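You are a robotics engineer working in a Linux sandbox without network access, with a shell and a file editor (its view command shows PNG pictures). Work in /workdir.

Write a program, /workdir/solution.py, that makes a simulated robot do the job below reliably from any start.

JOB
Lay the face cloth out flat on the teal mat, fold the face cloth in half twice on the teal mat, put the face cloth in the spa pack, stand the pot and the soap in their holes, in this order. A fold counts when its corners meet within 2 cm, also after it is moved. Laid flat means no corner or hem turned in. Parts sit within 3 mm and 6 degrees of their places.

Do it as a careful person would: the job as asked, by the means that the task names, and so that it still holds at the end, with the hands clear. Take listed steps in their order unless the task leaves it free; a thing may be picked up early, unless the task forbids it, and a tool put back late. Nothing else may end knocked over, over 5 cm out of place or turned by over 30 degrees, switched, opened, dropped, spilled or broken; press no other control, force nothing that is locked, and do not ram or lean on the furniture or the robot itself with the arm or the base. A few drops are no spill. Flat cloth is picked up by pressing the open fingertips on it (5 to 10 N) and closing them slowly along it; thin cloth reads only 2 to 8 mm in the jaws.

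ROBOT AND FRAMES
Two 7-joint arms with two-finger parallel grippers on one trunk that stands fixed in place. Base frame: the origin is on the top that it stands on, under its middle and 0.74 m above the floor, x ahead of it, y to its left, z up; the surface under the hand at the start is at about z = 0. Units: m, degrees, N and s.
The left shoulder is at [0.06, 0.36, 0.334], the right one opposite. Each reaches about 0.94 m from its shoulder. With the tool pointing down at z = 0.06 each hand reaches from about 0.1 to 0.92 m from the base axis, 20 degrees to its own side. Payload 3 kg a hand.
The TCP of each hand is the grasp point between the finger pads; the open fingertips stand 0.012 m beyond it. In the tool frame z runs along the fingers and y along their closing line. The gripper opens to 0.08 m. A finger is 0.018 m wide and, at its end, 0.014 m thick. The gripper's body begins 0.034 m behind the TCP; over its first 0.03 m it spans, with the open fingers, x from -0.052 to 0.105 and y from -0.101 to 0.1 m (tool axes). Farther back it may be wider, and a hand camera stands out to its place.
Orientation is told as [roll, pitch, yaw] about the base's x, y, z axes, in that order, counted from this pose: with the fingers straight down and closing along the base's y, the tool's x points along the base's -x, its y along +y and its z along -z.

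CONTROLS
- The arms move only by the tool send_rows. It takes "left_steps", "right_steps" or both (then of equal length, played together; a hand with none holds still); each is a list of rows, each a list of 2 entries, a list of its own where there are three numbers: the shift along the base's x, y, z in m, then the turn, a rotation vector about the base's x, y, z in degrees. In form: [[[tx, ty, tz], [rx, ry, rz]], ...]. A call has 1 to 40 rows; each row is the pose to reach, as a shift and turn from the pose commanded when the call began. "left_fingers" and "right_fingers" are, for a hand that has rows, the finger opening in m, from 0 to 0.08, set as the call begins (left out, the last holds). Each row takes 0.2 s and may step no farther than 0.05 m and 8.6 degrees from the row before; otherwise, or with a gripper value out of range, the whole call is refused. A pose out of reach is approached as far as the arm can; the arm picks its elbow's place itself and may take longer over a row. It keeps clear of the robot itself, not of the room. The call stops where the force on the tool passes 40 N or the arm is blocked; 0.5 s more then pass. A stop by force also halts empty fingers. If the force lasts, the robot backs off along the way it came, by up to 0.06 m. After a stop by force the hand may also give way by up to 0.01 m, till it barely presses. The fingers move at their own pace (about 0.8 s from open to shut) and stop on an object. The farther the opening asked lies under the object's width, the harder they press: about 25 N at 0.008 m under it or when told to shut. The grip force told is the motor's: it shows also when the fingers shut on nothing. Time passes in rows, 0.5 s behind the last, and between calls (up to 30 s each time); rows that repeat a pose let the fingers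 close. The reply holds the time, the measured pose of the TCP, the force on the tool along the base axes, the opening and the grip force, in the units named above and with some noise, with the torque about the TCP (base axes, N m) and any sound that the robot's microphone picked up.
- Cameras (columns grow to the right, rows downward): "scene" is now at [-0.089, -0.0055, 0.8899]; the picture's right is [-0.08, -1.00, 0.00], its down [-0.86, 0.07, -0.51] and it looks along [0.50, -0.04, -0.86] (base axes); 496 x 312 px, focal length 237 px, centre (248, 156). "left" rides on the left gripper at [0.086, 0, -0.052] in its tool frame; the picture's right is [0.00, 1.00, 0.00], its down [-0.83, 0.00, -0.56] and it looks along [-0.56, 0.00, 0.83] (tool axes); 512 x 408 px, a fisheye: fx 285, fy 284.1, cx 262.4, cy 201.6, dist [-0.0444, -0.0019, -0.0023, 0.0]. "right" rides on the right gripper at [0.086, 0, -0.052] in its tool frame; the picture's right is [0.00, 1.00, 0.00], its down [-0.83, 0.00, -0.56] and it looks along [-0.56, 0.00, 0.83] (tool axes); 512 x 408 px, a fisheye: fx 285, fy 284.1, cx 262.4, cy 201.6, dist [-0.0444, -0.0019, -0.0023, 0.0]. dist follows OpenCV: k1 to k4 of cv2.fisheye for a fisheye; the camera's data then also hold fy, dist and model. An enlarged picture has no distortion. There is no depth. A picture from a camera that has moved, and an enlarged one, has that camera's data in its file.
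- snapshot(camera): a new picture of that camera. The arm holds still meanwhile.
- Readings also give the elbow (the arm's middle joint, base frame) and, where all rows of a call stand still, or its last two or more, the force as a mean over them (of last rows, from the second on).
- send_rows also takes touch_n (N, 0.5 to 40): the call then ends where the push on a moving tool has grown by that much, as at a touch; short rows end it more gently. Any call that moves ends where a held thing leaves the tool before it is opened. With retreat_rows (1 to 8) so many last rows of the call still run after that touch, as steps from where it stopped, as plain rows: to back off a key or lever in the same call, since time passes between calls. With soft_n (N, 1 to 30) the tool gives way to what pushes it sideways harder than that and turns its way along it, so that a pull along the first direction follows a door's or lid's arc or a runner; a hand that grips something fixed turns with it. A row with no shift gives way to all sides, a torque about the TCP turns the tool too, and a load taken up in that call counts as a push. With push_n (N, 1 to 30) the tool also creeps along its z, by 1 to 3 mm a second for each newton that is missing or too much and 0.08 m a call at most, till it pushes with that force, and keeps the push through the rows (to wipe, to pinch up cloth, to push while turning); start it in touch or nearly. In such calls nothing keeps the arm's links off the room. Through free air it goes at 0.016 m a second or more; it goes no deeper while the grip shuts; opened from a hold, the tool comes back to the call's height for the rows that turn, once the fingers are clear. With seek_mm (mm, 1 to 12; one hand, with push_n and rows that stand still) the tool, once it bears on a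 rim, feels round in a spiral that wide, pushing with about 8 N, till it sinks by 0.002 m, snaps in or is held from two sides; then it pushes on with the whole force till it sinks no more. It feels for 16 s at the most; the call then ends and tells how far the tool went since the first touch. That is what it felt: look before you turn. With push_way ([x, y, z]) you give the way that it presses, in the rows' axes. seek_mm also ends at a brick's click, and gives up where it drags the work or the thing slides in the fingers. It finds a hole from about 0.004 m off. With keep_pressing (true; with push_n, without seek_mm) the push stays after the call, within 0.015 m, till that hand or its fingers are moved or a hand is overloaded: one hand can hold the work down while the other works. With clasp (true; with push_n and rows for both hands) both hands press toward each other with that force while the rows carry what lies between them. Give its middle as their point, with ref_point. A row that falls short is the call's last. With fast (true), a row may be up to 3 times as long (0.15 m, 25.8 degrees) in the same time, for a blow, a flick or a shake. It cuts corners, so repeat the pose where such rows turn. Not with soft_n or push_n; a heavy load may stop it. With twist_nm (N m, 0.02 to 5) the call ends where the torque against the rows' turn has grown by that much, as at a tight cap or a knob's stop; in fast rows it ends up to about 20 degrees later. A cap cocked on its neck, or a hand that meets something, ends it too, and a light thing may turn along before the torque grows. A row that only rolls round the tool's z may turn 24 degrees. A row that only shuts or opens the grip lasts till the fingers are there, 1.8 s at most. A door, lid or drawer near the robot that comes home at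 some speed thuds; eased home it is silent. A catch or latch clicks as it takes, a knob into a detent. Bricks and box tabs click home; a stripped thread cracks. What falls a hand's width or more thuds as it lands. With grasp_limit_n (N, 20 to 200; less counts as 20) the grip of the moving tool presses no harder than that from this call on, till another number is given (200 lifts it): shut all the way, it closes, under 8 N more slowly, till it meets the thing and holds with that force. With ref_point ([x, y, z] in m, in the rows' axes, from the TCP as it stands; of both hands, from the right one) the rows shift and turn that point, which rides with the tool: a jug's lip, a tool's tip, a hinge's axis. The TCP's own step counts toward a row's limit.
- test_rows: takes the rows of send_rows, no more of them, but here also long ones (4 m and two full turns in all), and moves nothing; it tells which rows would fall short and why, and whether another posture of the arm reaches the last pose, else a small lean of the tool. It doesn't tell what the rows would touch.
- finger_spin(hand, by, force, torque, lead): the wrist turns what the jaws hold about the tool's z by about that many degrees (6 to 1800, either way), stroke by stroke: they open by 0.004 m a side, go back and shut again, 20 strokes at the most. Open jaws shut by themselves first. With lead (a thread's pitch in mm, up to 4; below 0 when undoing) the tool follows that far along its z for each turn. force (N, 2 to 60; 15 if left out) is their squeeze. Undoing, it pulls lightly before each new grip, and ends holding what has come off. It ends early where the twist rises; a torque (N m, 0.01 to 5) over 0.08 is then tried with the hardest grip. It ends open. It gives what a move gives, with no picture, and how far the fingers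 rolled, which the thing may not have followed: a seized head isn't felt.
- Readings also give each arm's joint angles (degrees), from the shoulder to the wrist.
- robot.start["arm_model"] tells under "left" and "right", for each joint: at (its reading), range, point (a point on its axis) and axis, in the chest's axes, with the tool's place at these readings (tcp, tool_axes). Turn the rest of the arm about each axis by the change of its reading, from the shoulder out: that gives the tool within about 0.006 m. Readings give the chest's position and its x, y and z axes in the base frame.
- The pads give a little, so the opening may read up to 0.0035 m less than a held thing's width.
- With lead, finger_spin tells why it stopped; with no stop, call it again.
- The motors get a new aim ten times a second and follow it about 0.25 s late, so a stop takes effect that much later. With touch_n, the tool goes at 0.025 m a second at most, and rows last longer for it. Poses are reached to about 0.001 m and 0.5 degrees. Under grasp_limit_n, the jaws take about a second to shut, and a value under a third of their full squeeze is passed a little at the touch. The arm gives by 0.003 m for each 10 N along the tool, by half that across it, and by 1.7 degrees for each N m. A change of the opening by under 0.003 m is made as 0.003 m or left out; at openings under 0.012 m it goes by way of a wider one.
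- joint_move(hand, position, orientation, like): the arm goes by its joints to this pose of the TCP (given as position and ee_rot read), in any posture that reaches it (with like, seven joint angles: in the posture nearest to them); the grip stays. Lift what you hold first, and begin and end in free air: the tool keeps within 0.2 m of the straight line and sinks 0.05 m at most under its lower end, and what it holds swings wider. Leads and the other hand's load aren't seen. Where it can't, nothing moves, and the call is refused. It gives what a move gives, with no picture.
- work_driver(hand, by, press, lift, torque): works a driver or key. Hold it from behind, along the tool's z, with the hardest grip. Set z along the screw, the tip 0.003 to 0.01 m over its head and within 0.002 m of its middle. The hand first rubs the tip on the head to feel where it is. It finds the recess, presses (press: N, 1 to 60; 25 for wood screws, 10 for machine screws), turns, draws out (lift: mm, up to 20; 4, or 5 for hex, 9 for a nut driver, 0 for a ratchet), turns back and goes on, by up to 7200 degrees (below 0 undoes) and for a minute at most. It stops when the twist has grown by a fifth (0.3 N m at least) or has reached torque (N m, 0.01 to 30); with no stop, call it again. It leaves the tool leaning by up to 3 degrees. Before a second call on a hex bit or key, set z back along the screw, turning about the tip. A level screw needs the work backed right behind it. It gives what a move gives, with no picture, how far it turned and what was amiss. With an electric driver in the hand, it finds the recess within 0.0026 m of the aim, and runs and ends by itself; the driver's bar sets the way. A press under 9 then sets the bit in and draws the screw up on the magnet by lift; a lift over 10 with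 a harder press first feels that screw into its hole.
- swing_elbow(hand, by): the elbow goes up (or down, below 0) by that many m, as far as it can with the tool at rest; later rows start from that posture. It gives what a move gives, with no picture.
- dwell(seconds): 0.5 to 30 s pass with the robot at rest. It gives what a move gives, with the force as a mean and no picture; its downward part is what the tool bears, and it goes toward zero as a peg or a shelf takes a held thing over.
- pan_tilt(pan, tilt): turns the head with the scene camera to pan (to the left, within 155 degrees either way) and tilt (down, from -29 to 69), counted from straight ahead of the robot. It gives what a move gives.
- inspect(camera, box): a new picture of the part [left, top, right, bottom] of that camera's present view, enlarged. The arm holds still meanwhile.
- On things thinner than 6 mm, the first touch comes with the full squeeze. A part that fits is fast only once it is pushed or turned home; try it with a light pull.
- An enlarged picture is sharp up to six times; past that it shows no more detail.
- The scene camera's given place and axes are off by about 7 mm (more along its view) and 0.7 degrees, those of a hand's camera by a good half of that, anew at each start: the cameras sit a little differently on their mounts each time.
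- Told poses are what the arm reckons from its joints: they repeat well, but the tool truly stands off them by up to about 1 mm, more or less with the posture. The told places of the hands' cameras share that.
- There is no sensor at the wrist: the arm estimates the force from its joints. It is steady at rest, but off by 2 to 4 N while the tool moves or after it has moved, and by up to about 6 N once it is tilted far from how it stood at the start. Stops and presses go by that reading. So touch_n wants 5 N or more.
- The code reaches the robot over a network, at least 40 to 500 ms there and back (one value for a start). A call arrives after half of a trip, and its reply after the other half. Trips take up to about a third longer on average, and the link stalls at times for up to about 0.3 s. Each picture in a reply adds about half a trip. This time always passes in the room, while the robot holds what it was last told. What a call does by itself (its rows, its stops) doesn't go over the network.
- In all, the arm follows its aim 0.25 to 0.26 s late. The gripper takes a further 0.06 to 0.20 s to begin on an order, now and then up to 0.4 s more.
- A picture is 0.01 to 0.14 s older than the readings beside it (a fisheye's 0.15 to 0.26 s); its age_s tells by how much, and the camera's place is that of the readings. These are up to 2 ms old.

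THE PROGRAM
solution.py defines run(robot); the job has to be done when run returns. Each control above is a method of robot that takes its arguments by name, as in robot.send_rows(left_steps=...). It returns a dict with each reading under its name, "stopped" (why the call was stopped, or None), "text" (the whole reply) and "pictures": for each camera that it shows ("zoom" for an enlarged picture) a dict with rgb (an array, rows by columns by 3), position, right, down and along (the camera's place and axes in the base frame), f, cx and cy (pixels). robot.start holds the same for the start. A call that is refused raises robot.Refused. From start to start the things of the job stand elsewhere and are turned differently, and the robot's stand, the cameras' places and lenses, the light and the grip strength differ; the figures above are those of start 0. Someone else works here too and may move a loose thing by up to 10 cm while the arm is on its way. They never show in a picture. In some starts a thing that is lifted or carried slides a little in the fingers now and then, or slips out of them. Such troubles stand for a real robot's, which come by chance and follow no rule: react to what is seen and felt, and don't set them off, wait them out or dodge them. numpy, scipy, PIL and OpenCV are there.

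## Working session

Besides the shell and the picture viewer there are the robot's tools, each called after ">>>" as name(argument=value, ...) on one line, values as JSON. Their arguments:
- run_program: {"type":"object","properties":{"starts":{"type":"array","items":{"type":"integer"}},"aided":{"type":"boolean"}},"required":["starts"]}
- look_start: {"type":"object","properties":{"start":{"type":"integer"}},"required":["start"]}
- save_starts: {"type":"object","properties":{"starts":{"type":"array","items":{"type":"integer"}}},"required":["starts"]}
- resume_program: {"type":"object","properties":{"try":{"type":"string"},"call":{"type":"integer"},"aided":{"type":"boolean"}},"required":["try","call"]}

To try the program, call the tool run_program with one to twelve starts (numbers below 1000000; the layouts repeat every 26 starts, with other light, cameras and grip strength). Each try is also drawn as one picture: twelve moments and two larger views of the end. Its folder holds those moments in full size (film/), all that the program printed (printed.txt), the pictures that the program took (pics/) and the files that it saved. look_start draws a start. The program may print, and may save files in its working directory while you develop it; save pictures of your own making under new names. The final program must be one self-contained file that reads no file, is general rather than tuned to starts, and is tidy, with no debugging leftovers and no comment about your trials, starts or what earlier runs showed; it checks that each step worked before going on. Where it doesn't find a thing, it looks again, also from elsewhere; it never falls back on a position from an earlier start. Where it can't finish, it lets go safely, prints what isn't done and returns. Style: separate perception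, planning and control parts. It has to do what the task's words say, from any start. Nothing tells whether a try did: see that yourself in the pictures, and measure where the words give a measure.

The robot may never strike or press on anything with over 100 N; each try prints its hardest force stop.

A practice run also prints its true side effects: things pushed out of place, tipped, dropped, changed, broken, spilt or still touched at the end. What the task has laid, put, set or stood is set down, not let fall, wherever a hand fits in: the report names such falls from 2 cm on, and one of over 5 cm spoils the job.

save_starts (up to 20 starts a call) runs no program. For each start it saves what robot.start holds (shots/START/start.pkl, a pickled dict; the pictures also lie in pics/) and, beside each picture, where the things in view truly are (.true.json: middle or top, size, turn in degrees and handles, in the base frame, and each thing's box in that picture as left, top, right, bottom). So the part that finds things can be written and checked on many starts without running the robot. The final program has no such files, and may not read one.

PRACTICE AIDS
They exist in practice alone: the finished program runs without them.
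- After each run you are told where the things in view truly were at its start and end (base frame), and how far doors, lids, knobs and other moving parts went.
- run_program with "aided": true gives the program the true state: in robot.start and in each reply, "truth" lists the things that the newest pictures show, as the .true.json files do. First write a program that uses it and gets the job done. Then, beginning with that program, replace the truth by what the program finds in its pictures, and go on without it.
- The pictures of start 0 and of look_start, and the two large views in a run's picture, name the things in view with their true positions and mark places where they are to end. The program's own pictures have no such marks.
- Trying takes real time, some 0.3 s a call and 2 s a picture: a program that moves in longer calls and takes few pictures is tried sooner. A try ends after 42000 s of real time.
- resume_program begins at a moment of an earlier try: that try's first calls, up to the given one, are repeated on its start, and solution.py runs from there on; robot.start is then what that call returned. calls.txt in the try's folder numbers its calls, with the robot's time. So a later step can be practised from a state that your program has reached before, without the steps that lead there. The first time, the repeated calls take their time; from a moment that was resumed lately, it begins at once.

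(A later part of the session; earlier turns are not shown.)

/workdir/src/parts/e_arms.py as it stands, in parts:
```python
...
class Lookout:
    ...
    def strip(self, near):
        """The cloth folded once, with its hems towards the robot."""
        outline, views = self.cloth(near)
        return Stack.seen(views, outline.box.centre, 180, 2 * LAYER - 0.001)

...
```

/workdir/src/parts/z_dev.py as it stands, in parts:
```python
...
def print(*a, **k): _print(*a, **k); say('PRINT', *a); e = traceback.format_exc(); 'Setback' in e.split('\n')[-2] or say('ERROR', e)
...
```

View /workdir/view/m.png

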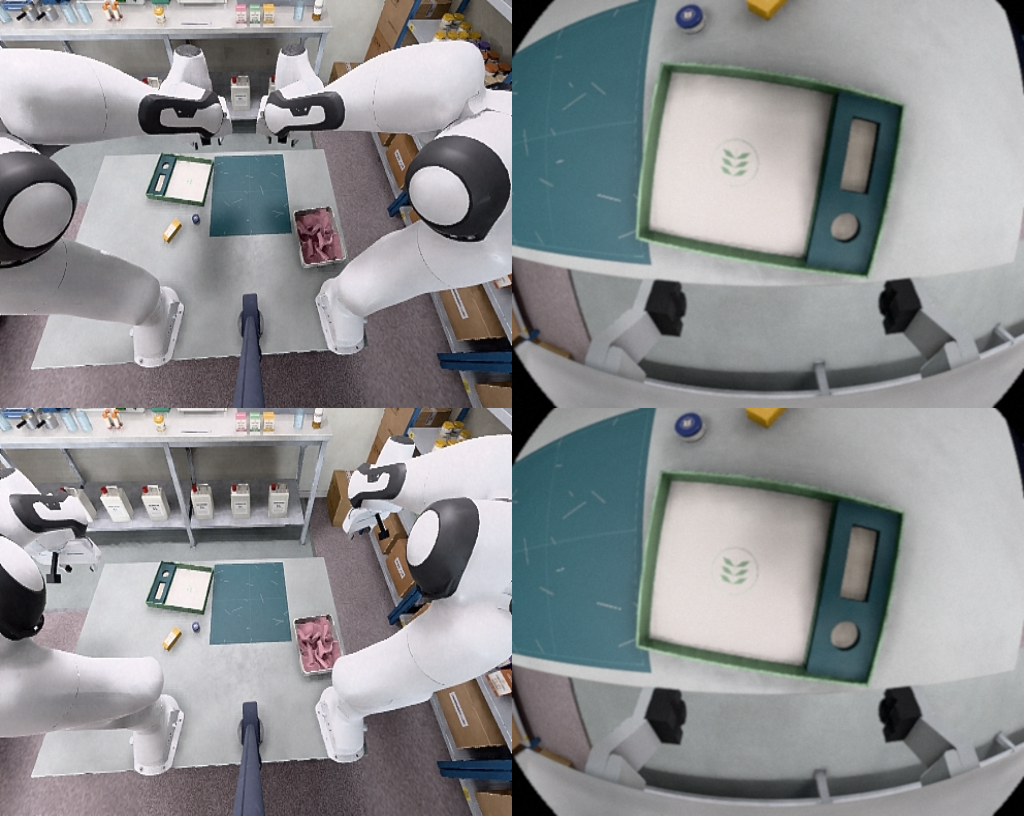

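```bash
cd /workdir && ls runs | sed 's/_start.*//' | sort | uniq -c | tail -16 | tr '\n' ' '; for n in 031 032 035; do echo "=== $n"; for d in runs/${n}_*; do echo "-- $d"; grep -E "VAR|LAY " $d/log.txt | cut -c13-150; done; done | head -300
```

```text
     12 022       1 023       1 024       1 025      12 026      12 027       1 028       1 029       1 030      12 031      12 032       1 033      12 034      12 035       3 036      12 037 === 031
-- runs/031_start78
VAR fold1 1230 skew seen 5 true 5 lean 30
VAR fold2 brush True
LAY before top 45 x [-12, 0, -8, 37] u [-5, 0, -2, -201] z [3, 7, 19, 3] S 204
LAY turned top 45 x [-12, 0, -8, 32] u [-5, 0, -2, -202] z [3, 7, 19, 3] S 204
VAR fold1 0321 skew seen -7 true -7 lean 60
VAR fold2 brush True
-- runs/031_start79
VAR fold1 1230 skew seen -4 true -1 lean 45
VAR fold2 brush True
LAY before top 41 x [-10, 0, -6, -11] u [5, 0, 21, -6] z [4, 10, 17, 26] S 27
LAY turned top 41 x [-10, 0, -5, -11] u [6, 0, 21, -5] z [4, 10, 17, 26] S 27
VAR stow rep 0 along 0 inset 46 slew 0 side -1
LAY stowed top 46 x [-5, 0, 0, -7] u [6, 0, 23, -9] z [8, 12, 15, 31] S 33
VAR stow rep 1 along 30 inset 36 slew 25 side -1
LAY stowed top 48 x [0, 0, 3, -5] u [5, 0, 24, -3] z [8, 13, 11, 29] S 28
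VAR stow rep 2 along 45 inset 58 slew 25 side -1
LAY stowed top 61 x [-6, 0, 3, 5] u [4, 0, 32, 2] z [7, 10, 7, 22] S 33
VAR fold1 2301 skew seen -9 true -9 lean 30
VAR fold2 brush False
LAY turned top 50 x [-6, 0, -2, -12] u [-12, 0, -61, -83] z [3, 6, 46, 27] S 84
-- runs/031_start80
VAR fold1 1230 skew seen 9 true 8 lean 60
VAR fold2 brush True
LAY before top 39 x [2, 0, -3, 3] u [-5, 0, 1, -21] z [3, 8, 14, 23] S 23
LAY turned top 39 x [2, 0, -3, 3] u [-5, 0, 1, -21] z [3, 8, 14, 23] S 23
VAR stow rep 0 along 0 inset 58 slew 25 side 1
LAY stowed top 57 x [-2, 0, -6, 5] u [-3, 0, 1, -19] z [7, 12, 18, 23] S 23
VAR stow rep 1 along 30 inset 46 slew 25 side 1
LAY stowed top 64 x [-2, 0, -10, -1] u [-5, 0, 3, -21] z [7, 13, 18, 31] S 25
VAR stow rep 2 along 0 inset 36 slew 0 side 1
LAY stowed top 63 x [-3, 0, -8, 1] u [-1, 0, -2, -17] z [7, 12, 18, 27] S 17
VAR fold1 2103 skew seen -4 true -7 lean 45
VAR fold2 brush False
LAY turned top 51 x [-6, 0, 2, -10] u [-11, 0, 11, -60] z [3, 8, 19, 49] S 72
-- runs/031_start81
VAR fold1 0123 skew seen -9 true -8 lean 30
VAR fold2 brush True
LAY before top 40 x [-6, 0, -1, 1] u [-7, 0, 3, -11] z [3, 8, 13, 21] S 14
LAY turned top 40 x [-6, 0, -1, 1] u [-7, 0, 3, -11] z [3, 8, 13, 21] S 14
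VAR stow rep 0 along 15 inset 36 slew 0 side -1
LAY stowed top 50 x [-10, 0, -7, -7] u [-1, 0, 9, -2] z [7, 11, 18, 26] S 11
VAR stow rep 1 along 30 inset 58 slew 0 side -1
LAY stowed top 63 x [-8, 0, -3, -1] u [11, 0, 11, 2] z [7, 9, 13, 27] S 13
VAR stow rep 2 along 0 inset 46 slew 0 side -1
LAY stowed top 66 x [-15, 0, -6, -3] u [5, 0, 8, -3] z [7, 13, 18, 38] S 16
VAR fold1 0123 skew seen -12 true -13 lean 60
VAR fold2 brush False
LAY turned top 42 x [-8, 0, 2, -5] u [-10, 0, 2, -6] z [3, 8, 20, 23] S 16
-- runs/031_start82
VAR fold1 1230 skew seen 9 true 8 lean 45
VAR fold2 brush True
LAY before top 41 x [-13, 0, -7, -6] u [-4, 0, 7, -16] z [3, 3, 17, 21] S 23
LAY turned top 41 x [-13, 0, -7, -6] u [-4, 0, 7, -16] z [3, 3, 17, 21] S 23
VAR stow rep 0 along 15 inset 46 slew 25 side 1
LAY stowed top 50 x [-13, 0, -10, -7] u [0, 0, 13, -15] z [7, 7, 22, 24] S 28
VAR stow rep 1 along 45 inset 36 slew 25 side 1
LAY stowed top 54 x [-12, 0, -15, -14] u [1, 0, 16, -12] z [7, 8, 22, 25] S 28
VAR stow rep 2 along 0 inset 58 slew 25 side 1
LAY stowed top 55 x [-10, 0, -10, -4] u [-1, 0, 5, -27] z [7, 7, 26, 25] S 32
-- runs/031_start83
VAR fold1 1230 skew seen 8 true 6 lean 60
VAR fold2 brush True
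LAY before top 36 x [-12, 0, 2, 12] u [-4, 0, 15, -4] z [3, 3, 8, 16] S 24
LAY turned top 36 x [-12, 0, 3, 12] u [-3, 0, 15, -5] z [3, 3, 8, 17] S 24
VAR stow rep 0 along 15 inset 58 slew 25 side 1
LAY stowed top 52 x [-16, 0, -4, 3] u [5, 0, 22, 6] z [7, 7, 11, 20] S 23
VAR stow rep 1 along 45 inset 46 slew 0 side 1
LAY stowed top 57 x [-17, 0, -2, 3] u [4, 0, 20, 6] z [7, 7, 11, 20] S 22
VAR stow rep 2 along 15 inset 36 slew 25 side 1
LAY stowed top 58 x [-16, 0, -4, 0] u [6, 0, 24, 10] z [7, 7, 10, 20] S 25
VAR fold1 0321 skew seen -7 true -6 lean 45
VAR fold2 brush True
LAY before top 37 x [-8, 0, 6, -6] u [-14, 0, 11, 7] z [3, 4, 10, 19] S 29
LAY turned top 37 x [-8, 0, 6, -6] u [-14, 0, 11, 7] z [3, 4, 10, 19] S 29
VAR stow rep 0 along 30 inset 58 slew 0 side -1
LAY stowed top 52 x [-16, 0, -3, -10] u [-11, 0, 17, 11] z [7, 7, 15, 25] S 31
VAR stow rep 1 along 0 inset 46 slew 0 side -1
LAY stowed top 56 x [-15, 0, -2, -16] u [-16, 0, 15, 15] z [7, 7, 12, 21] S 34
VAR stow rep 2 along 30 inset 36 slew 25 side -1
LAY stowed top 63 x [-22, 0, 0, -12] u [-20, 0, 15, 20] z [7, 7, 12, 26] S 41
-- runs/031_start84
VAR fold1 0123 skew seen -1 true 0 lean 30
VAR fold2 brush False
LAY turned top 36 x [-6, 0, -4, -7] u [4, 0, 12, -5] z [5, 10, 19, 21] S 18
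VAR stow rep 0 along 30 inset 36 slew 25 side 1
LAY stowed top 40 x [4, 0, -7, -13] u [-1, 0, 7, -11] z [9, 15, 24, 25] S 20
VAR stow rep 1 along 45 inset 58 slew 25 side 1
LAY stowed top 50 x [10, 0, -5, -19] u [-7, 0, 4, -6] z [8, 14, 23, 25] S 28
VAR stow rep 2 along 15 inset 46 slew 0 side 1
LAY stowed top 59 x [7, 0, -5, -14] u [-3, 0, 2, -6] z [9, 14, 23, 26] S 22
VAR fold1 3012 skew seen 10 true 10 lean 60
VAR fold2 brush True
LAY before top 37 x [18, 0, 14, 6] u [-24, 0, -11, -7] z [3, 3, 7, 16] S 29
LAY turned top 37 x [17, 0, 14, 6] u [-24, 0, -11, -7] z [3, 3, 7, 16] S 29
VAR stow rep 0 along 45 inset 36 slew 25 side 1
LAY stowed top 52 x [9, 0, 4, 1] u [-24, 0, -15, -10] z [7, 7, 17, 21] S 26
-- runs/031_start85
VAR fold1 1230 skew seen 1 true 7 lean 30
VAR fold2 brush True
LAY before top 45 x [-4, 0, -4, -10] u [-14, 0, -2, -14] z [3, 5, 15, 22] S 17
LAY turned top 45 x [-5, 0, -4, -11] u [-14, 0, -2, -14] z [3, 5, 15, 22] S 17
-- runs/031_start86
VAR fold1 1230 skew seen 3 true 2 lean 60
VAR fold2 brush False
LAY turned top 37 x [-8, 0, 4, -1] u [-4, 0, 15, -27] z [3, 8, 14, 19] S 42
VAR fold1 3210 skew seen 5 true 4 lean 45
VAR fold2 brush True
-- runs/031_start87
VAR fold1 1230 skew seen 2 true 1 lean 30
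VAR fold2 brush True
LAY before top 47 x [2, 0, -4, -10] u [-9, 0, 8, -12] z [3, 8, 15, 21] S 21
LAY turned top 47 x [2, 0, -4, -10] u [-9, 0, 8, -12] z [3, 8, 15, 21] S 21
VAR stow rep 0 along 45 inset 36 slew 25 side 1
LAY stowed top 51 x [3, 0, -5, -8] u [-3, 0, 5, -19] z [7, 12, 20, 25] S 24
VAR stow rep 1 along 0 inset 58 slew 25 side 1
LAY stowed top 51 x [-1, 0, -9, -9] u [8, 0, 5, -15] z [7, 13, 20, 25] S 25
VAR stow rep 2 along 30 inset 46 slew 0 side 1
LAY stowed top 55 x [-7, 0, -13, -5] u [12, 0, 7, -20] z [7, 13, 20, 26] S 32
VAR fold1 3210 skew seen 7 true 6 lean 60
VAR fold2 brush True
LAY before top 36 x [-7, 0, 3, 7] u [-4, 0, 16, 1] z [3, 8, 12, 25] S 22
LAY turned top 36 x [-7, 0, 4, 7] u [-4, 0, 16, 1] z [3, 8, 12, 25] S 22
VAR stow rep 0 along 0 inset 36 slew 25 side 1
LAY stowed top 42 x [-12, 0, -4, 5] u [4, 0, 21, 6] z [7, 12, 16, 28] S 21
VAR stow rep 1 along 15 inset 58 slew 25 side 1
LAY stowed top 53 x [-10, 0, -2, 5] u [-6, 0, 23, 12] z [7, 11, 13, 26] S 30
VAR stow rep 2 along 45 inset 46 slew 0 side 1
LAY stowed top 59 x [-13, 0, -3, 5] u [-4, 0, 20, 9] z [7, 12, 15, 27] S 26
-- runs/031_start88
VAR fold1 1230 skew seen 9 true 6 lean 45
VAR fold2 brush True
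LAY before top 44 x [-11, 0, 0, -11] u [-7, 0, 4, -19] z [3, 8, 16, 20] S 25
LAY turned top 44 x [-11, 0, 0, -11] u [-7, 0, 4, -19] z [3, 8, 16, 20] S 25
VAR stow rep 0 along 45 inset 46 slew 25 side 1
LAY stowed top 55 x [-18, 0, 1, -2] u [-7, 0, 3, -21] z [7, 7, 19, 23] S 24
VAR stow rep 1 along 15 inset 36 slew 0 side 1
LAY stowed top 56 x [-15, 0, 0, 1] u [-5, 0, 5, -22] z [7, 9, 19, 28] S 27
VAR stow rep 2 along 30 inset 58 slew 25 side 1
LAY stowed top 65 x [-21, 0, 2, -3] u [-29, 0, 9, -12] z [7, 7, 12, 24] S 44
VAR fold1 3012 skew seen 4 true 5 lean 30
VAR fold2 brush False
VAR fold1 3012 skew seen 7 true 5 lean 60
VAR fold2 brush True
LAY before top 41 x [-5, 0, -6, 2] u [-9, 0, 6, -9] z [3, 7, 14, 18] S 17
LAY turned top 41 x [-6, 0, -6, 1] u [-9, 0, 6, -9] z [3, 7, 14, 18] S 17
VAR stow rep 0 along 0 inset 46 slew 25 side 1
LAY stowed top 45 x [-18, 0, -6, 2] u [2, 0, 2, -16] z [8, 8, 18, 22] S 27
VAR stow rep 1 along 30 inset 36 slew 25 side 1
LAY stowed top 56 x [-19, 0, -9, 2] u [12, 0, 4, -19] z [9, 8, 19, 21] S 37
VAR stow rep 2 along 45 inset 58 slew 25 side 1
LAY stowed top 43 x [-27, 0, -10, 7] u [35, 0, 11, -12] z [11, 8, 17, 18] S 58
-- runs/031_start90
VAR fold1 1230 skew seen 6 true 6 lean 60
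VAR fold2 brush True
LAY before top 56 x [7, 0, -1, -1] u [-7, 0, 7, -17] z [3, 9, 15, 21] S 24
LAY turned top 56 x [7, 0, -1, -1] u [-7, 0, 7, -17] z [3, 9, 15, 21] S 24
VAR stow rep 0 along 45 inset 58 slew 25 side 1
LAY stowed top 56 x [1, 0, -3, 1] u [-3, 0, 5, -19] z [7, 12, 19, 25] S 24
VAR stow rep 1 along 15 inset 46 slew 0 side 1
LAY stowed top 60 x [3, 0, -5, -1] u [-3, 0, 4, -17] z [7, 12, 19, 28] S 21
VAR stow rep 2 along 45 inset 36 slew 0 side 1
LAY stowed top 63 x [5, 0, -3, -5] u [-5, 0, 1, -25] z [7, 13, 20, 24] S 27
VAR fold1 2103 skew seen -3 true -5 lean 45
VAR fold2 brush False
LAY turned top 30 x [-13, 0, -1, -2] u [-6, 0, 13, -3] z [3, 8, 17, 22] S 22
VAR stow rep 0 along 0 inset 58 slew 25 side -1
LAY stowed top 53 x [-12, 0, 1, 0] u [-3, 0, 12, -4] z [7, 12, 20, 25] S 20
VAR stow rep 1 along 30 inset 46 slew 0 side -1
LAY stowed top 62 x [-19, 0, 1, 0] u [7, 0, 13, -9] z [9, 8, 19, 23] S 24
VAR stow rep 2 along 0 inset 36 slew 25 side -1
LAY stowed top 60 x [-18, 0, -1, -2] u [4, 0, 12, -2] z [8, 9, 20, 25] S 19
VAR stow rep 3 along 15 inset 58 slew 0 side -1
LAY stowed top 56 x [-20, 0, -4, 2] u [3, 0, 15, -7] z [8, 9, 14, 32] S 24
VAR stow rep 4 along 45 inset 46 slew 0 side -1
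LAY stowed top 62 x [-30, 0, -3, 9] u [-11, 0, 13, -23] z [7, 24, 30, 53] S 42
=== 032
-- runs/032_start104
VAR fold1 3012 skew seen 5 true 4
VAR strip-x z 24 ahead 30 by 22
VAR strip-x z 20 ahead 50 by 22
LAY turned  top 37 at [82, 80] x [-8, 0, -1, -28] u [-13, 0, -1, -9] z [3, 5, 16, 21] S 29
VAR fwd z 37 inset [25, 20] open 0 vec [0, 12]
LAY pressed top 37 at [82, 80] x [-8, 0, -1, -28] u [-13, 0, -1, -9] z [3, 5, 16, 20] S 29
LAY stroked top 37 at [82, 80] x [-8, 0, -1, -28] u [-13, 0, -1, -9] z [3, 5, 16, 21] S 29
VAR fwd z 34 inset [50, 25] open 50 vec [0, 12]
LAY pressed top 33 at [83, 81] x [-8, 0, -2, -29] u [-14, 0, -2, -8] z [3, 5, 16, 20] S 30
LAY stroked top 36 at [83, 81] x [-8, 0, -2, -29] u [-14, 0, -2, -9] z [3, 5, 16, 21] S 30
VAR fwd z 31 inset [25, 60] open 0 vec [8, 12]
LAY pressed top 36 at [86, 93] x [-8, 0, -2, -28] u [-13, 0, -1, -9] z [3, 5, 16, 21] S 29
LAY stroked top 36 at [86, 93] x [-8, 0, -2, -28] u [-13, 0, -1, -9] z [3, 5, 16, 21] S 29
LAY ready   top 36 at [82, 79] x [-8, 0, -2, -28] u [-13, 0, -1, -8] z [3, 5, 16, 21] S 29
LAY stowed  top 45 at [82, 78] x [-21, 0, -2, -24] u [-5, 0, -3, -20] z [7, 7, 17, 26] S 31
-- runs/032_start105
VAR fold1 3012 skew seen 1 true 3
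VAR strip-x z 22 ahead 30 by 16
VAR strip-x z 17 ahead 50 by 15
VAR strip-y z 21 by 12
VAR strip-y z 17 by 11
LAY turned  top 55 at [76, 78] x [-11, 0, 3, -9] u [-4, 0, 0, -72] z [3, 5, 16, 47] S 73
VAR uncurl z 38
LAY pressed top 38 at [76, 78] x [-11, 0, 3, -2] u [-4, 0, 0, -17] z [3, 4, 14, 20] S 18
LAY stroked top 38 at [76, 78] x [-11, 0, 3, -2] u [-4, 0, 0, -17] z [3, 4, 14, 20] S 18
VAR fwd z 31 inset [50, 25] open 50 vec [8, 12]
LAY pressed top 36 at [83, 89] x [-11, 0, 4, -1] u [-4, 0, -1, -18] z [3, 4, 16, 20] S 18
LAY stroked top 37 at [83, 89] x [-11, 0, 3, -1] u [-4, 0, 0, -17] z [3, 4, 15, 20] S 17
VAR fwd z 27 inset [25, 60] open 0 vec [0, 12]
LAY pressed top 36 at [81, 100] x [-11, 0, 3, 2] u [-4, 0, 0, -19] z [3, 4, 15, 20] S 20
LAY stroked top 37 at [80, 101] x [-10, 0, 3, 1] u [-4, 0, 0, -17] z [3, 4, 14, 20] S 17
VAR fwd z 37 inset [25, 20] open 0 vec [0, 12]
LAY pressed top 37 at [81, 101] x [-11, 0, 2, 0] u [-4, 0, 0, -17] z [3, 4, 15, 20] S 17
LAY stroked top 37 at [80, 101] x [-10, 0, 3, 1] u [-4, 0, 0, -17] z [3, 4, 14, 20] S 17
VAR fwd z 34 inset [50, 25] open 50 vec [8, 12]
LAY pressed top 36 at [82, 103] x [-11, 0, 3, 2] u [-5, 0, 0, -16] z [3, 4, 14, 19] S 17
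LAY stroked top 37 at [82, 103] x [-11, 0, 3, 1] u [-5, 0, 0, -17] z [3, 4, 14, 20] S 17
VAR fwd z 31 inset [25, 60] open 0 vec [8, 12]
LAY pressed top 36 at [85, 114] x [-11, 0, 3, 3] u [-5, 0, 0, -18] z [3, 4, 14, 20] S 19
LAY stroked top 36 at [85, 114] x [-11, 0, 3, 3] u [-5, 0, 1, -17] z [3, 4, 14, 20] S 18
VAR fwd z 27 inset [25, 20] open 0 vec [0, 12]
LAY pressed top 35 at [83, 126] x [-11, 0, 3, 3] u [-5, 0, 0, -17] z [2, 3, 11, 14] S 18
LAY stroked top 36 at [83, 126] x [-10, 0, 3, 3] u [-5, 0, 1, -16] z [3, 5, 14, 20] S 17
VAR fwd z 37 inset [50, 25] open 50 vec [0, 12]
LAY pressed top 36 at [83, 126] x [-10, 0, 3, 3] u [-5, 0, 1, -16] z [3, 5, 14, 20] S 17
LAY stroked top 36 at [83, 126] x [-10, 0, 3, 3] u [-5, 0, 1, -16] z [3, 5, 14, 20] S 17
LAY ready   top 36 at [76, 77] x [-11, 0, 3, 1] u [-3, 0, 1, -16] z [3, 5, 14, 20] S 17
LAY stowed  top 45 at [76, 70] x [-12, 0, -1, -2] u [-6, 0, 0, -19] z [7, 9, 19, 24] S 19
-- runs/032_start106
VAR fold1 3012 skew seen 10 true 8
VAR strip-x z 19 ahead 30 by 15
VAR strip-x z 22 ahead 50 by 14
VAR strip-y z 22 by 10
VAR strip-y z 19 by 10
LAY turned  top 63 at [74, 72] x [-11, 0, 0, -4] u [-6, 0, 4, -76] z [3, 6, 14, 32] S 80
VAR uncurl z 35
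LAY pressed top 34 at [70, 80] x [-10, 0, 0, -6] u [-6, 0, 5, 4] z [3, 5, 10, 18] S 15
LAY stroked top 34 at [70, 80] x [-10, 0, 0, -4] u [-6, 0, 5, 0] z [3, 6, 13, 21] S 15
VAR fwd z 27 inset [50, 25] open 50 vec [0, 12]
LAY pressed top 31 at [71, 91] x [-11, 0, -1, -6] u [-6, 0, 5, -2] z [2, 6, 13, 23] S 15
LAY stroked top 33 at [71, 92] x [-10, 0, -1, -4] u [-7, 0, 4, -1] z [3, 6, 13, 21] S 14
VAR fwd z 37 inset [25, 60] open 0 vec [8, 12]
LAY pressed top 33 at [71, 92] x [-10, 0, -1, -4] u [-7, 0, 4, -1] z [3, 6, 13, 21] S 14
LAY stroked top 33 at [71, 92] x [-10, 0, -1, -4] u [-7, 0, 4, -1] z [3, 6, 13, 21] S 14
VAR fwd z 34 inset [25, 20] open 0 vec [8, 12]
LAY pressed top 34 at [73, 95] x [-10, 0, -1, -3] u [-6, 0, 5, 0] z [3, 5, 10, 18] S 14
LAY stroked top 34 at [73, 95] x [-11, 0, -1, -4] u [-6, 0, 5, 0] z [3, 6, 13, 21] S 15
VAR fwd z 31 inset [50, 25] open 50 vec [0, 12]
LAY pressed top 31 at [72, 107] x [-10, 0, -1, -3] u [-7, 0, 5, -2] z [2, 6, 12, 22] S 15
LAY stroked top 33 at [73, 107] x [-11, 0, -1, -3] u [-7, 0, 5, -1] z [3, 6, 13, 21] S 16
VAR fwd z 27 inset [25, 60] open 0 vec [0, 12]
LAY pressed top 33 at [72, 118] x [-10, 0, -1, -2] u [-7, 0, 4, -3] z [4, 7, 14, 22] S 14
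LAY stroked top 33 at [72, 119] x [-11, 0, -2, -3] u [-7, 0, 4, -2] z [3, 6, 13, 21] S 14
VAR fwd z 37 inset [25, 20] open 0 vec [8, 12]
LAY pressed top 33 at [72, 119] x [-11, 0, -2, -3] u [-7, 0, 4, -2] z [3, 6, 13, 20] S 14
LAY stroked top 33 at [72, 119] x [-11, 0, -2, -3] u [-7, 0, 4, -2] z [3, 6, 13, 21] S 14
VAR fwd z 34 inset [50, 25] open 50 vec [8, 12]
LAY pressed top 33 at [74, 120] x [-10, 0, -1, -2] u [-7, 0, 5, -1] z [2, 5, 10, 18] S 15
LAY stroked top 33 at [74, 120] x [-10, 0, -1, -2] u [-7, 0, 5, -1] z [3, 6, 13, 21] S 15
LAY ready   top 33 at [74, 69] x [-11, 0, -1, -2] u [-6, 0, 5, -1] z [3, 6, 13, 21] S 15
LAY stowed  top 44 at [78, 63] x [-13, 0, -6, -8] u [-4, 0, 15, -1] z [7, 9, 18, 27] S 20
-- runs/032_start107
VAR fold1 3012 skew seen 0 true 1
LAY turned  top 36 at [74, 77] x [-10, 0, 1, -3] u [-3, 0, 1, -16] z [3, 5, 14, 21] S 17
VAR fwd z 27 inset [25, 20] open 0 vec [8, 12]
LAY pressed top 34 at [82, 88] x [-11, 0, 0, -3] u [-3, 0, 1, -16] z [2, 5, 11, 15] S 17
LAY stroked top 35 at [81, 89] x [-11, 0, 1, -2] u [-4, 0, 0, -16] z [3, 5, 14, 21] S 16
VAR fwd z 37 inset [50, 25] open 50 vec [8, 12]
LAY pressed top 35 at [81, 89] x [-11, 0, 1, -2] u [-4, 0, 0, -16] z [3, 5, 14, 21] S 16
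LAY stroked top 35 at [81, 89] x [-11, 0, 1, -2] u [-4, 0, 0, -16] z [3, 5, 14, 21] S 16
VAR fwd z 34 inset [25, 60] open 0 vec [0, 12]
LAY pressed top 35 at [81, 90] x [-11, 0, 0, -2] u [-4, 0, 0, -16] z [3, 5, 13, 21] S 16
LAY stroked top 35 at [81, 90] x [-11, 0, 0, -2] u [-4, 0, 0, -17] z [3, 5, 14, 21] S 17
LAY ready   top 35 at [76, 78] x [-11, 0, 0, -3] u [-4, 0, 0, -17] z [3, 5, 14, 21] S 17
LAY stowed  top 43 at [77, 74] x [-12, 0, -4, -11] u [0, 0, -1, -16] z [7, 10, 19, 25] S 19
-- runs/032_start108
VAR fold1 3012 skew seen 10 true 11
VAR strip-x z 22 ahead 50 by 14
VAR strip-x z 17 ahead 30 by 14
VAR strip-y z 22 by 9
VAR strip-y z 19 by 8
LAY turned  top 35 at [71, 75] x [-11, 0, 7, 6] u [-7, 0, 2, -10] z [3, 5, 14, 19] S 20
VAR fwd z 37 inset [50, 25] open 50 vec [0, 12]
LAY pressed top 35 at [71, 75] x [-11, 0, 7, 7] u [-7, 0, 2, -10] z [3, 5, 14, 19] S 20
LAY stroked top 35 at [71, 75] x [-11, 0, 7, 6] u [-7, 0, 2, -10] z [3, 5, 14, 19] S 20
VAR fwd z 34 inset [25, 60] open 0 vec [0, 12]
LAY pressed top 34 at [68, 81] x [-10, 0, 7, 7] u [-7, 0, 2, -10] z [3, 5, 14, 19] S 19
LAY stroked top 34 at [68, 81] x [-10, 0, 7, 7] u [-7, 0, 2, -11] z [3, 5, 14, 19] S 19
VAR fwd z 31 inset [25, 20] open 0 vec [8, 12]
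LAY pressed top 33 at [77, 93] x [-11, 0, 7, 7] u [-8, 0, 2, -10] z [2, 4, 9, 15] S 21
LAY stroked top 33 at [77, 94] x [-11, 0, 6, 7] u [-8, 0, 2, -11] z [3, 5, 13, 19] S 20
VAR fwd z 27 inset [50, 25] open 50 vec [8, 12]
LAY pressed top 32 at [84, 105] x [-10, 0, 7, 8] u [-8, 0, 2, -10] z [2, 4, 12, 16] S 20
LAY stroked top 33 at [85, 105] x [-10, 0, 7, 8] u [-7, 0, 3, -10] z [3, 5, 13, 19] S 20
VAR fwd z 37 inset [25, 60] open 0 vec [0, 12]
LAY pressed top 33 at [85, 105] x [-10, 0, 7, 8] u [-7, 0, 3, -10] z [3, 5, 13, 19] S 20
LAY stroked top 33 at [85, 105] x [-10, 0, 7, 8] u [-7, 0, 3, -10] z [3, 5, 13, 19] S 20
VAR fwd z 34 inset [25, 20] open 0 vec [0, 12]
LAY pressed top 32 at [84, 110] x [-10, 0, 7, 8] u [-8, 0, 2, -10] z [2, 4, 12, 18] S 20
LAY stroked top 33 at [85, 110] x [-11, 0, 6, 7] u [-9, 0, 2, -11] z [3, 5, 13, 19] S 20
VAR fwd z 31 inset [50, 25] open 50 vec [8, 12]
```

```bash
cd /workdir && cat > tools/stows.py <<'E'
import re,glob,sys,numpy as np
def parse(l):
    m=re.search(r'LAY (\S+)\s+top\s+(\d+)(?: at (\[.*?\]))? x (\[.*?\]) u (\[.*?\]) z (\[.*?\]) S (\d+)',l)
    return m and dict(tag=m[1],top=int(m[2]),at=eval(m[3]) if m[3] else None,x=np.array(eval(m[4])),u=np.array(eval(m[5])),z=np.array(eval(m[6])),S=int(m[7]))
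def stows(*ns):
    for n in ns:
        for d in sorted(glob.glob('/workdir/runs/%03d_start*'%n)):
            last=None;var='';cls='';v1='';side='';fresh=False;pw=''
            for l in open(d+'/log.txt'):
                if 'VAR fold1' in l: v1=l[22:].strip()[:24]
                if 'CLASS' in l: cls=l[13:].split()[1]
                if 'STR final' in l: side=re.search(r'side (\S+)',l)[1]
                if 'VAR stow' in l: var=l[22:].strip()[:34]
                if ' pinch l' in l: pw=re.search(r'w([\d.]+)',l)[1]
                p=parse(l)
                if not p: continue
                if p['tag'] in('stowed','pack'):
                    if fresh: yield dict(d=d.split('/')[-1],n=int(l[:4]),a=last,b=p,var=var,cls=cls,v1=v1,side=side,pw=pw)
                    fresh=False
                else: last=p;fresh=True
if __name__=='__main__':
    f=lambda v:' '.join('%3d'%k for k in v)
    for s in stows(*map(int,sys.argv[1:])):
        a,b=s['a'],s['b']; i=[0,2,3]
        print('%-13s %4s %2s w%-5s|x %s u %s S%3d |x %s u %s S%3d z %s|dx %s du %s| %s'%(s['d'],s['cls'],s['side'],s['pw'],f(a['x'][i]),f(a['u'][i]),a['S'],f(b['x'][i]),f(b['u'][i]),b['S'],f(b['z'][:2]),f((b['x']-a['x'])[i]),f((b['u']-a['u'])[i]),s['var']))
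E
python3 tools/stows.py 31 32 34 35 37; cat src/x35.py | head -80
```

```text
031_start79           w17.9 |x -10  -5 -11 u   6  21  -5 S 27 |x  -5   0  -7 u   6  23  -9 S 33 z   8  12|dx   5   5   4 du   0   2  -4| ep 0 along 0 inset 46 slew 0 side 
031_start80           w19.8 |x   2  -3   3 u  -5   1 -21 S 23 |x  -2  -6   5 u  -3   1 -19 S 23 z   7  12|dx  -4  -3   2 du   2   0   2| ep 0 along 0 inset 58 slew 25 side
031_start81           w18.9 |x  -6  -1   1 u  -7   3 -11 S 14 |x -10  -7  -7 u  -1   9  -2 S 11 z   7  11|dx  -4  -6  -8 du   6   6   9| ep 0 along 15 inset 36 slew 0 side
031_start82           w18.5 |x -13  -7  -6 u  -4   7 -16 S 23 |x -13 -10  -7 u   0  13 -15 S 28 z   7   7|dx   0  -3  -1 du   4   6   1| ep 0 along 15 inset 46 slew 25 sid
031_start83           w18.4 |x -12   3  12 u  -3  15  -5 S 24 |x -16  -4   3 u   5  22   6 S 23 z   7   7|dx  -4  -7  -9 du   8   7  11| ep 0 along 15 inset 58 slew 25 sid
031_start83           w16.9 |x  -8   6  -6 u -14  11   7 S 29 |x -16  -3 -10 u -11  17  11 S 31 z   7   7|dx  -8  -9  -4 du   3   6   4| ep 0 along 30 inset 58 slew 0 side
031_start84           w18.2 |x  -6  -4  -7 u   4  12  -5 S 18 |x   4  -7 -13 u  -1   7 -11 S 20 z   9  15|dx  10  -3  -6 du  -5  -5  -6| ep 0 along 30 inset 36 slew 25 sid
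031_start84           w15.2 |x  17  14   6 u -24 -11  -7 S 29 |x   9   4   1 u -24 -15 -10 S 26 z   7   7|dx  -8 -10  -5 du   0  -4  -3| ep 0 along 45 inset 36 slew 25 sid
031_start87           w18.1 |x   2  -4 -10 u  -9   8 -12 S 21 |x   3  -5  -8 u  -3   5 -19 S 24 z   7  12|dx   1  -1   2 du   6  -3  -7| ep 0 along 45 inset 36 slew 25 sid
031_start87           w18.9 |x  -7   4   7 u  -4  16   1 S 22 |x -12  -4   5 u   4  21   6 S 21 z   7  12|dx  -5  -8  -2 du   8   5   5| ep 0 along 0 inset 36 slew 25 side
031_start88           w16.0 |x -11   0 -11 u  -7   4 -19 S 25 |x -18   1  -2 u  -7   3 -21 S 24 z   7   7|dx  -7   1   9 du   0  -1  -2| ep 0 along 45 inset 46 slew 25 sid
031_start88           w17.5 |x  -6  -6   1 u  -9   6  -9 S 17 |x -18  -6   2 u   2   2 -16 S 27 z   8   8|dx -12   0   1 du  11  -4  -7| ep 0 along 0 inset 46 slew 25 side
031_start90           w17.8 |x   7  -1  -1 u  -7   7 -17 S 24 |x   1  -3   1 u  -3   5 -19 S 24 z   7  12|dx  -6  -2   2 du   4  -2  -2| ep 0 along 45 inset 58 slew 25 sid
031_start90           w19.9 |x -13  -1  -2 u  -6  13  -3 S 22 |x -12   1   0 u  -3  12  -4 S 20 z   7  12|dx   1   2   2 du   3  -1  -1| ep 0 along 0 inset 58 slew 25 side
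032_start104        1 w15.4 |x  -8  -2 -28 u -13  -1  -8 S 29 |x -21  -2 -24 u  -5  -3 -20 S 31 z   7   7|dx -13   0   4 du   8  -2 -12| 
032_start105        1 w16.6 |x -11   3   1 u  -3   1 -16 S 17 |x -12  -1  -2 u  -6   0 -19 S 19 z   7   9|dx  -1  -4  -3 du  -3  -1  -3| 
032_start106        1 w13.6 |x -11  -1  -2 u  -6   5  -1 S 15 |x -13  -6  -8 u  -4  15  -1 S 20 z   7   9|dx  -2  -5  -6 du   2  10   0| 
032_start107        1 w18.7 |x -11   0  -3 u  -4   0 -17 S 17 |x -12  -4 -11 u   0  -1 -16 S 19 z   7  10|dx  -1  -4  -8 du   4  -1   1| 
032_start109       -1 w17.4 |x -14   0  -2 u  -3  -1 -14 S 16 |x -18  -8  -7 u  -4  -3 -17 S 18 z   7   7|dx  -4  -8  -5 du  -1  -2  -3| 
032_start110        1 w15.3 |x -12   3   3 u  -5  10  -9 S 21 |x  -9  -4  -2 u  -6  15  -6 S 21 z   7  10|dx   3  -7  -5 du  -1   5   3| 
032_start112       -1 w23.9 |x -11  -1   0 u  -7   0 -22 S 22 |x -15  -3   2 u  -4   2 -27 S 29 z   7   8|dx  -4  -2   2 du   3   2  -5| 
032_start113        1 w14.5 |x -12   3   2 u  -7  -1 -14 S 16 |x -18  -4  -7 u   4   1 -13 S 20 z   8   7|dx  -6  -7  -9 du  11   2   1| 
032_start114        1 w19.9 |x -12  -2  -4 u  -7   2 -11 S 14 |x -16  -7 -12 u   3   1 -14 S 18 z   7   7|dx  -4  -5  -8 du  10  -1  -3| 
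034_start130        1 w16.5 |x  -9  -1   2 u -15  20   2 S 36 |x -12  -1   6 u  -9  24   3 S 35 z   7   7|dx  -3   0   4 du   6   4   1| 
034_start131        1 w16.8 |x  -7   5  -3 u -16  -7 -11 S 17 |x -45   2   0 u  -3 -15 -27 S 50 z   7   7|dx -38  -3   3 du  13  -8 -16| 
034_start132        1 w18.2 |x   0  -6 -12 u -17   4   5 S 25 |x -11 -11 -10 u -16   4  -9 S 20 z   7   7|dx -11  -5   2 du   1   0 -14| 
034_start133       -1 w18.3 |x  -5   1  -2 u -16  -6 -21 S 21 |x -13  -6  -5 u -10  -3 -20 S 21 z   7   7|dx  -8  -7  -3 du   6   3   1| 
034_start134        1 w18.7 |x -11  -2  -4 u -11  -4 -19 S 19 |x -21  -6  -3 u   1  -2 -22 S 29 z   8  20|dx -10  -4   1 du  12   2  -3| 
034_start135        1 w20.0 |x  -7  -3  -2 u  -9  21   7 S 30 |x  -6  -3   1 u -10  23   7 S 33 z   7  11|dx   1   0   3 du  -1   2   0| 
034_start136        1 w16.6 |x  -5  11   8 u -17  -7  -6 S 19 |x -12  10  21 u -10 -13 -32 S 39 z   7   7|dx  -7  -1  13 du   7  -6 -26| 
034_start139        1 w16.1 |x  -9   0 -10 u -16   4   1 S 22 |x -26  -5  -8 u  -8  -1 -13 S 27 z   7   7|dx -17  -5   2 du   8  -5 -14| 
034_start142        1 w17.0 |x -13  -1  -3 u  -8   2 -34 S 36 |x -17 -16  -6 u   9  35   1 S 39 z   7   7|dx  -4 -15  -3 du  17  33  35| 
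035_start156        1 w15.6 |x -10   0   4 u  -4  -2  -8 S 14 |x -14  -4  -5 u  -2  12  -4 S 17 z   7   7|dx  -4  -4  -9 du   2  14   4| long 45 slew 0
035_start158        1 w16.6 |x -11   1  -6 u -12   1 -10 S 18 |x -18  -1  -1 u  -4   0 -17 S 21 z   7   7|dx  -7  -2   5 du   8  -1  -7| long 35 slew 0
035_start160        1 w20.8 |x  -7   3   4 u -13   1  -8 S 17 |x -16  -1  -1 u  -2  -2 -17 S 22 z   7   7|dx  -9  -4  -5 du  11  -3  -9| long 45 slew 25
035_start161        1 w21.4 |x  -2   0  -4 u -11   0 -11 S 12 |x -12 -11 -10 u   1   2 -14 S 18 z   8   9|dx -10 -11  -6 du  12   2  -3| long 35 slew 0
035_start166        1 w15.7 |x  -8  -2  -5 u -10   7  -5 S 18 |x -15  -6  -9 u  -5   8  -6 S 16 z   7   7|dx  -7  -4  -4 du   5   1  -1| long 45 slew 0
035_start168        1 w14.3 |x  -4   3   0 u -14  -3 -13 S 14 |x -20  -1  -7 u  -3  -1 -16 S 21 z   7   7|dx -16  -4  -7 du  11   2  -3| long 45 slew 25
037_start183  3012  1 w15.9 |x   4   0 -10 u  -9   6  10 S 24 |x  -6   6  -4 u  -3   0   2 S 12 z   7  12|dx -10   6   6 du   6  -6  -8| 0
037_start184  3012  1 w15.7 |x   1  -2  -3 u -10   6  -4 S 16 |x  -6 -14 -11 u   5  18  -1 S 23 z   9  11|dx  -7 -12  -8 du  15  12   3| 0
037_start185  3012  1 w17.0 |x  -1   2   5 u  -8  10  -6 S 18 |x -12 -16  -9 u   5  22   7 S 28 z   7  11|dx -11 -18 -14 du  13  12  13| 0
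037_start185  2103 -1 w14.4 |x  13   9  13 u -14   1  -8 S 19 |x -14  -4   3 u   9   3 -14 S 29 z   8  16|dx -27 -13 -10 du  23   2  -6| 5
037_start185  3012  1 w16.3 |x  -7   0   2 u  -4   4 -12 S 16 |x -28  -5   0 u -16   2 -13 S 33 z   6  17|dx -21  -5  -2 du -12  -2  -1| 0
037_start186  2103 -1 w20.0 |x  -2   3   4 u  -8  -3 -15 S 15 |x  -6 -11  -8 u  -1   8 -11 S 19 z   8  14|dx  -4 -14 -12 du   7  11   4| 5
037_start187  3012  1 w17.3 |x  -7   3   4 u  -5   0 -12 S 13 |x  -9  -5   3 u  -9   2 -17 S 20 z   7  11|dx  -2  -8  -1 du  -4   2  -5| 5
037_start187  0123 -1 w17.9 |x  -5   7   6 u  -3  12  -1 S 19 |x  -5  -4  -2 u -10  27  15 S 36 z   7  10|dx   0 -11  -8 du  -7  15  16| 0
037_start189  3012  1 w16.5 |x  -5  -2   1 u  -9   2   1 S 11 |x -65  -2   2 u -18   2   1 S 70 z   7   7|dx -60   0   1 du  -9   0   0| 5
037_start190  3012  1 w21.2 |x   5   4   9 u  -9   0 -12 S 15 |x  -8  -7  -4 u   5   3  -9 S 15 z   9  11|dx -13 -11 -13 du  14   3   3| 5
037_start191  3012  1 w21.9 |x  -4  -2   0 u  -6   7  -7 S 14 |x -15 -13 -10 u   3  11  -7 S 18 z   9   9|dx -11 -11 -10 du   9   4   0| 5
037_start191  2103 -1 w21.4 |x   0  -4  -4 u -11   0  -8 S 12 |x -10 -13 -15 u   1   5  -6 S 16 z   7  13|dx -10  -9 -11 du  12   5   2| 5
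037_start192  3012  1 w19.6 |x  -4   1   2 u  -8   2 -12 S 14 |x -15  -9  -9 u   2   5  -9 S 15 z   7  11|dx -11 -10 -11 du  10   3   3| 0
037_start194  3012  1 w15.1 |x  -7   4   7 u  -2   0 -14 S 18 |x -13 -12 -11 u   3   2 -10 S 15 z   7  11|dx  -6 -16 -18 du   5   2   4| 5


# ---- experiment 35 ----
ClothWork.LAYS = 7
def x_carry_out(self):
    k, A, LO = min(DEV['start'] % 26, 11), self.arms, self.lookout; way = -1
    try:
        flat = self.flatten(None)
        name, side, sk = note_class(way); slant, drag = (6, 9, 12)[k % 3], (0.06, 0.09)[k // 6]
        say('VAR fold1', name, 'skew seen', mm(skew(flat[1])), 'true', mm(sk), 'slant', slant, 'drag', mm(drag))
        strip = self.fold_once(*flat, way, side, slant, drag)
        log_strip('final', strip.frame, side); DEV['layers'] = DEV['order'][::side]
        over = (0.005, 0.008)[k % 2]; say('VAR fold2 over', mm(over))
        square = self.fold_twice(strip, side, short=0.021, over=over); log_square('turned', square.frame, side)
        self.pack = LO.pack(); square = LO.stack(square.frame.centre, square.frame.yaw, 4)
        LO.corners(square, -side)
        if log_square('ready', square.frame, side) < 0.04:
            along, slew = ((0.045, 0.0), (0.045, 0.025), (0.035, 0.0), (0.052, 0.012))[(k + k // 4) % 4]; say('VAR stow along', mm(along), 'slew', mm(slew))
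            square = self.stow(square, side, along, 0.038, slew); log_square('stowed', square.frame, side); LO.corners(square, -side)
    except Setback:
        self.set_down()
_smooth = ClothWork.smooth
def smooth(self, strip, side):
    self.arms.rise(['left'], 0.05); self.arms.look('left'); log_square('let go', strip.frame, side); _smooth(self, strip, side)
ClothWork.smooth = smooth
def log_hang(A, tag, side):
    v = A.look('scene')
    if not true('face cloth'): return
    p = A.pose('left'); f = Frame(p[:2], p[3] + 90 + side * 90); q = own()[DEV['layers']]; d = f.local(q[:, :2]) * (1, -side)
    say('HNG %-7s w %.1f x %s u %s z %s' % (tag, A.width('left') * 1000, mm(d[:, 0]), mm(d[:, 1]), mm(q[:, 2] - p[2])))
    DEV['arms'].enlarge('scene', v, raised(p[:2] + box_corners((0.26, 0.26)), p[2] - 0.05))
def x_stow(self, square, side, along, inset, slew):
    A = self.arms; grip, carry, draw, release, yaw = stowing(square, side, self.pack, along, inset, slew)
    A.pinch(grip, 0.08, 12, least=0.012); log_hang(A, 'pinched', side)
    A.carry(carry, 0.035); log_hang(A, 'hung', side)
    A.move(draw[:2], 0.015); log_hang(A, 'rim', side)
    A.move(draw[2:], 0.015); log_hang(A, 'drawn', side)
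    A.unpinch('left', 0.06, release)
    return self.lookout.stack(self.pack.world(BAY), yaw, 5)
ClothWork.stow = x_stow
ClothWork.carry_out = x_carry_out
PartWork.carry_out = lambda self: None
ClothWork.restore_tray = lambda self: None
```

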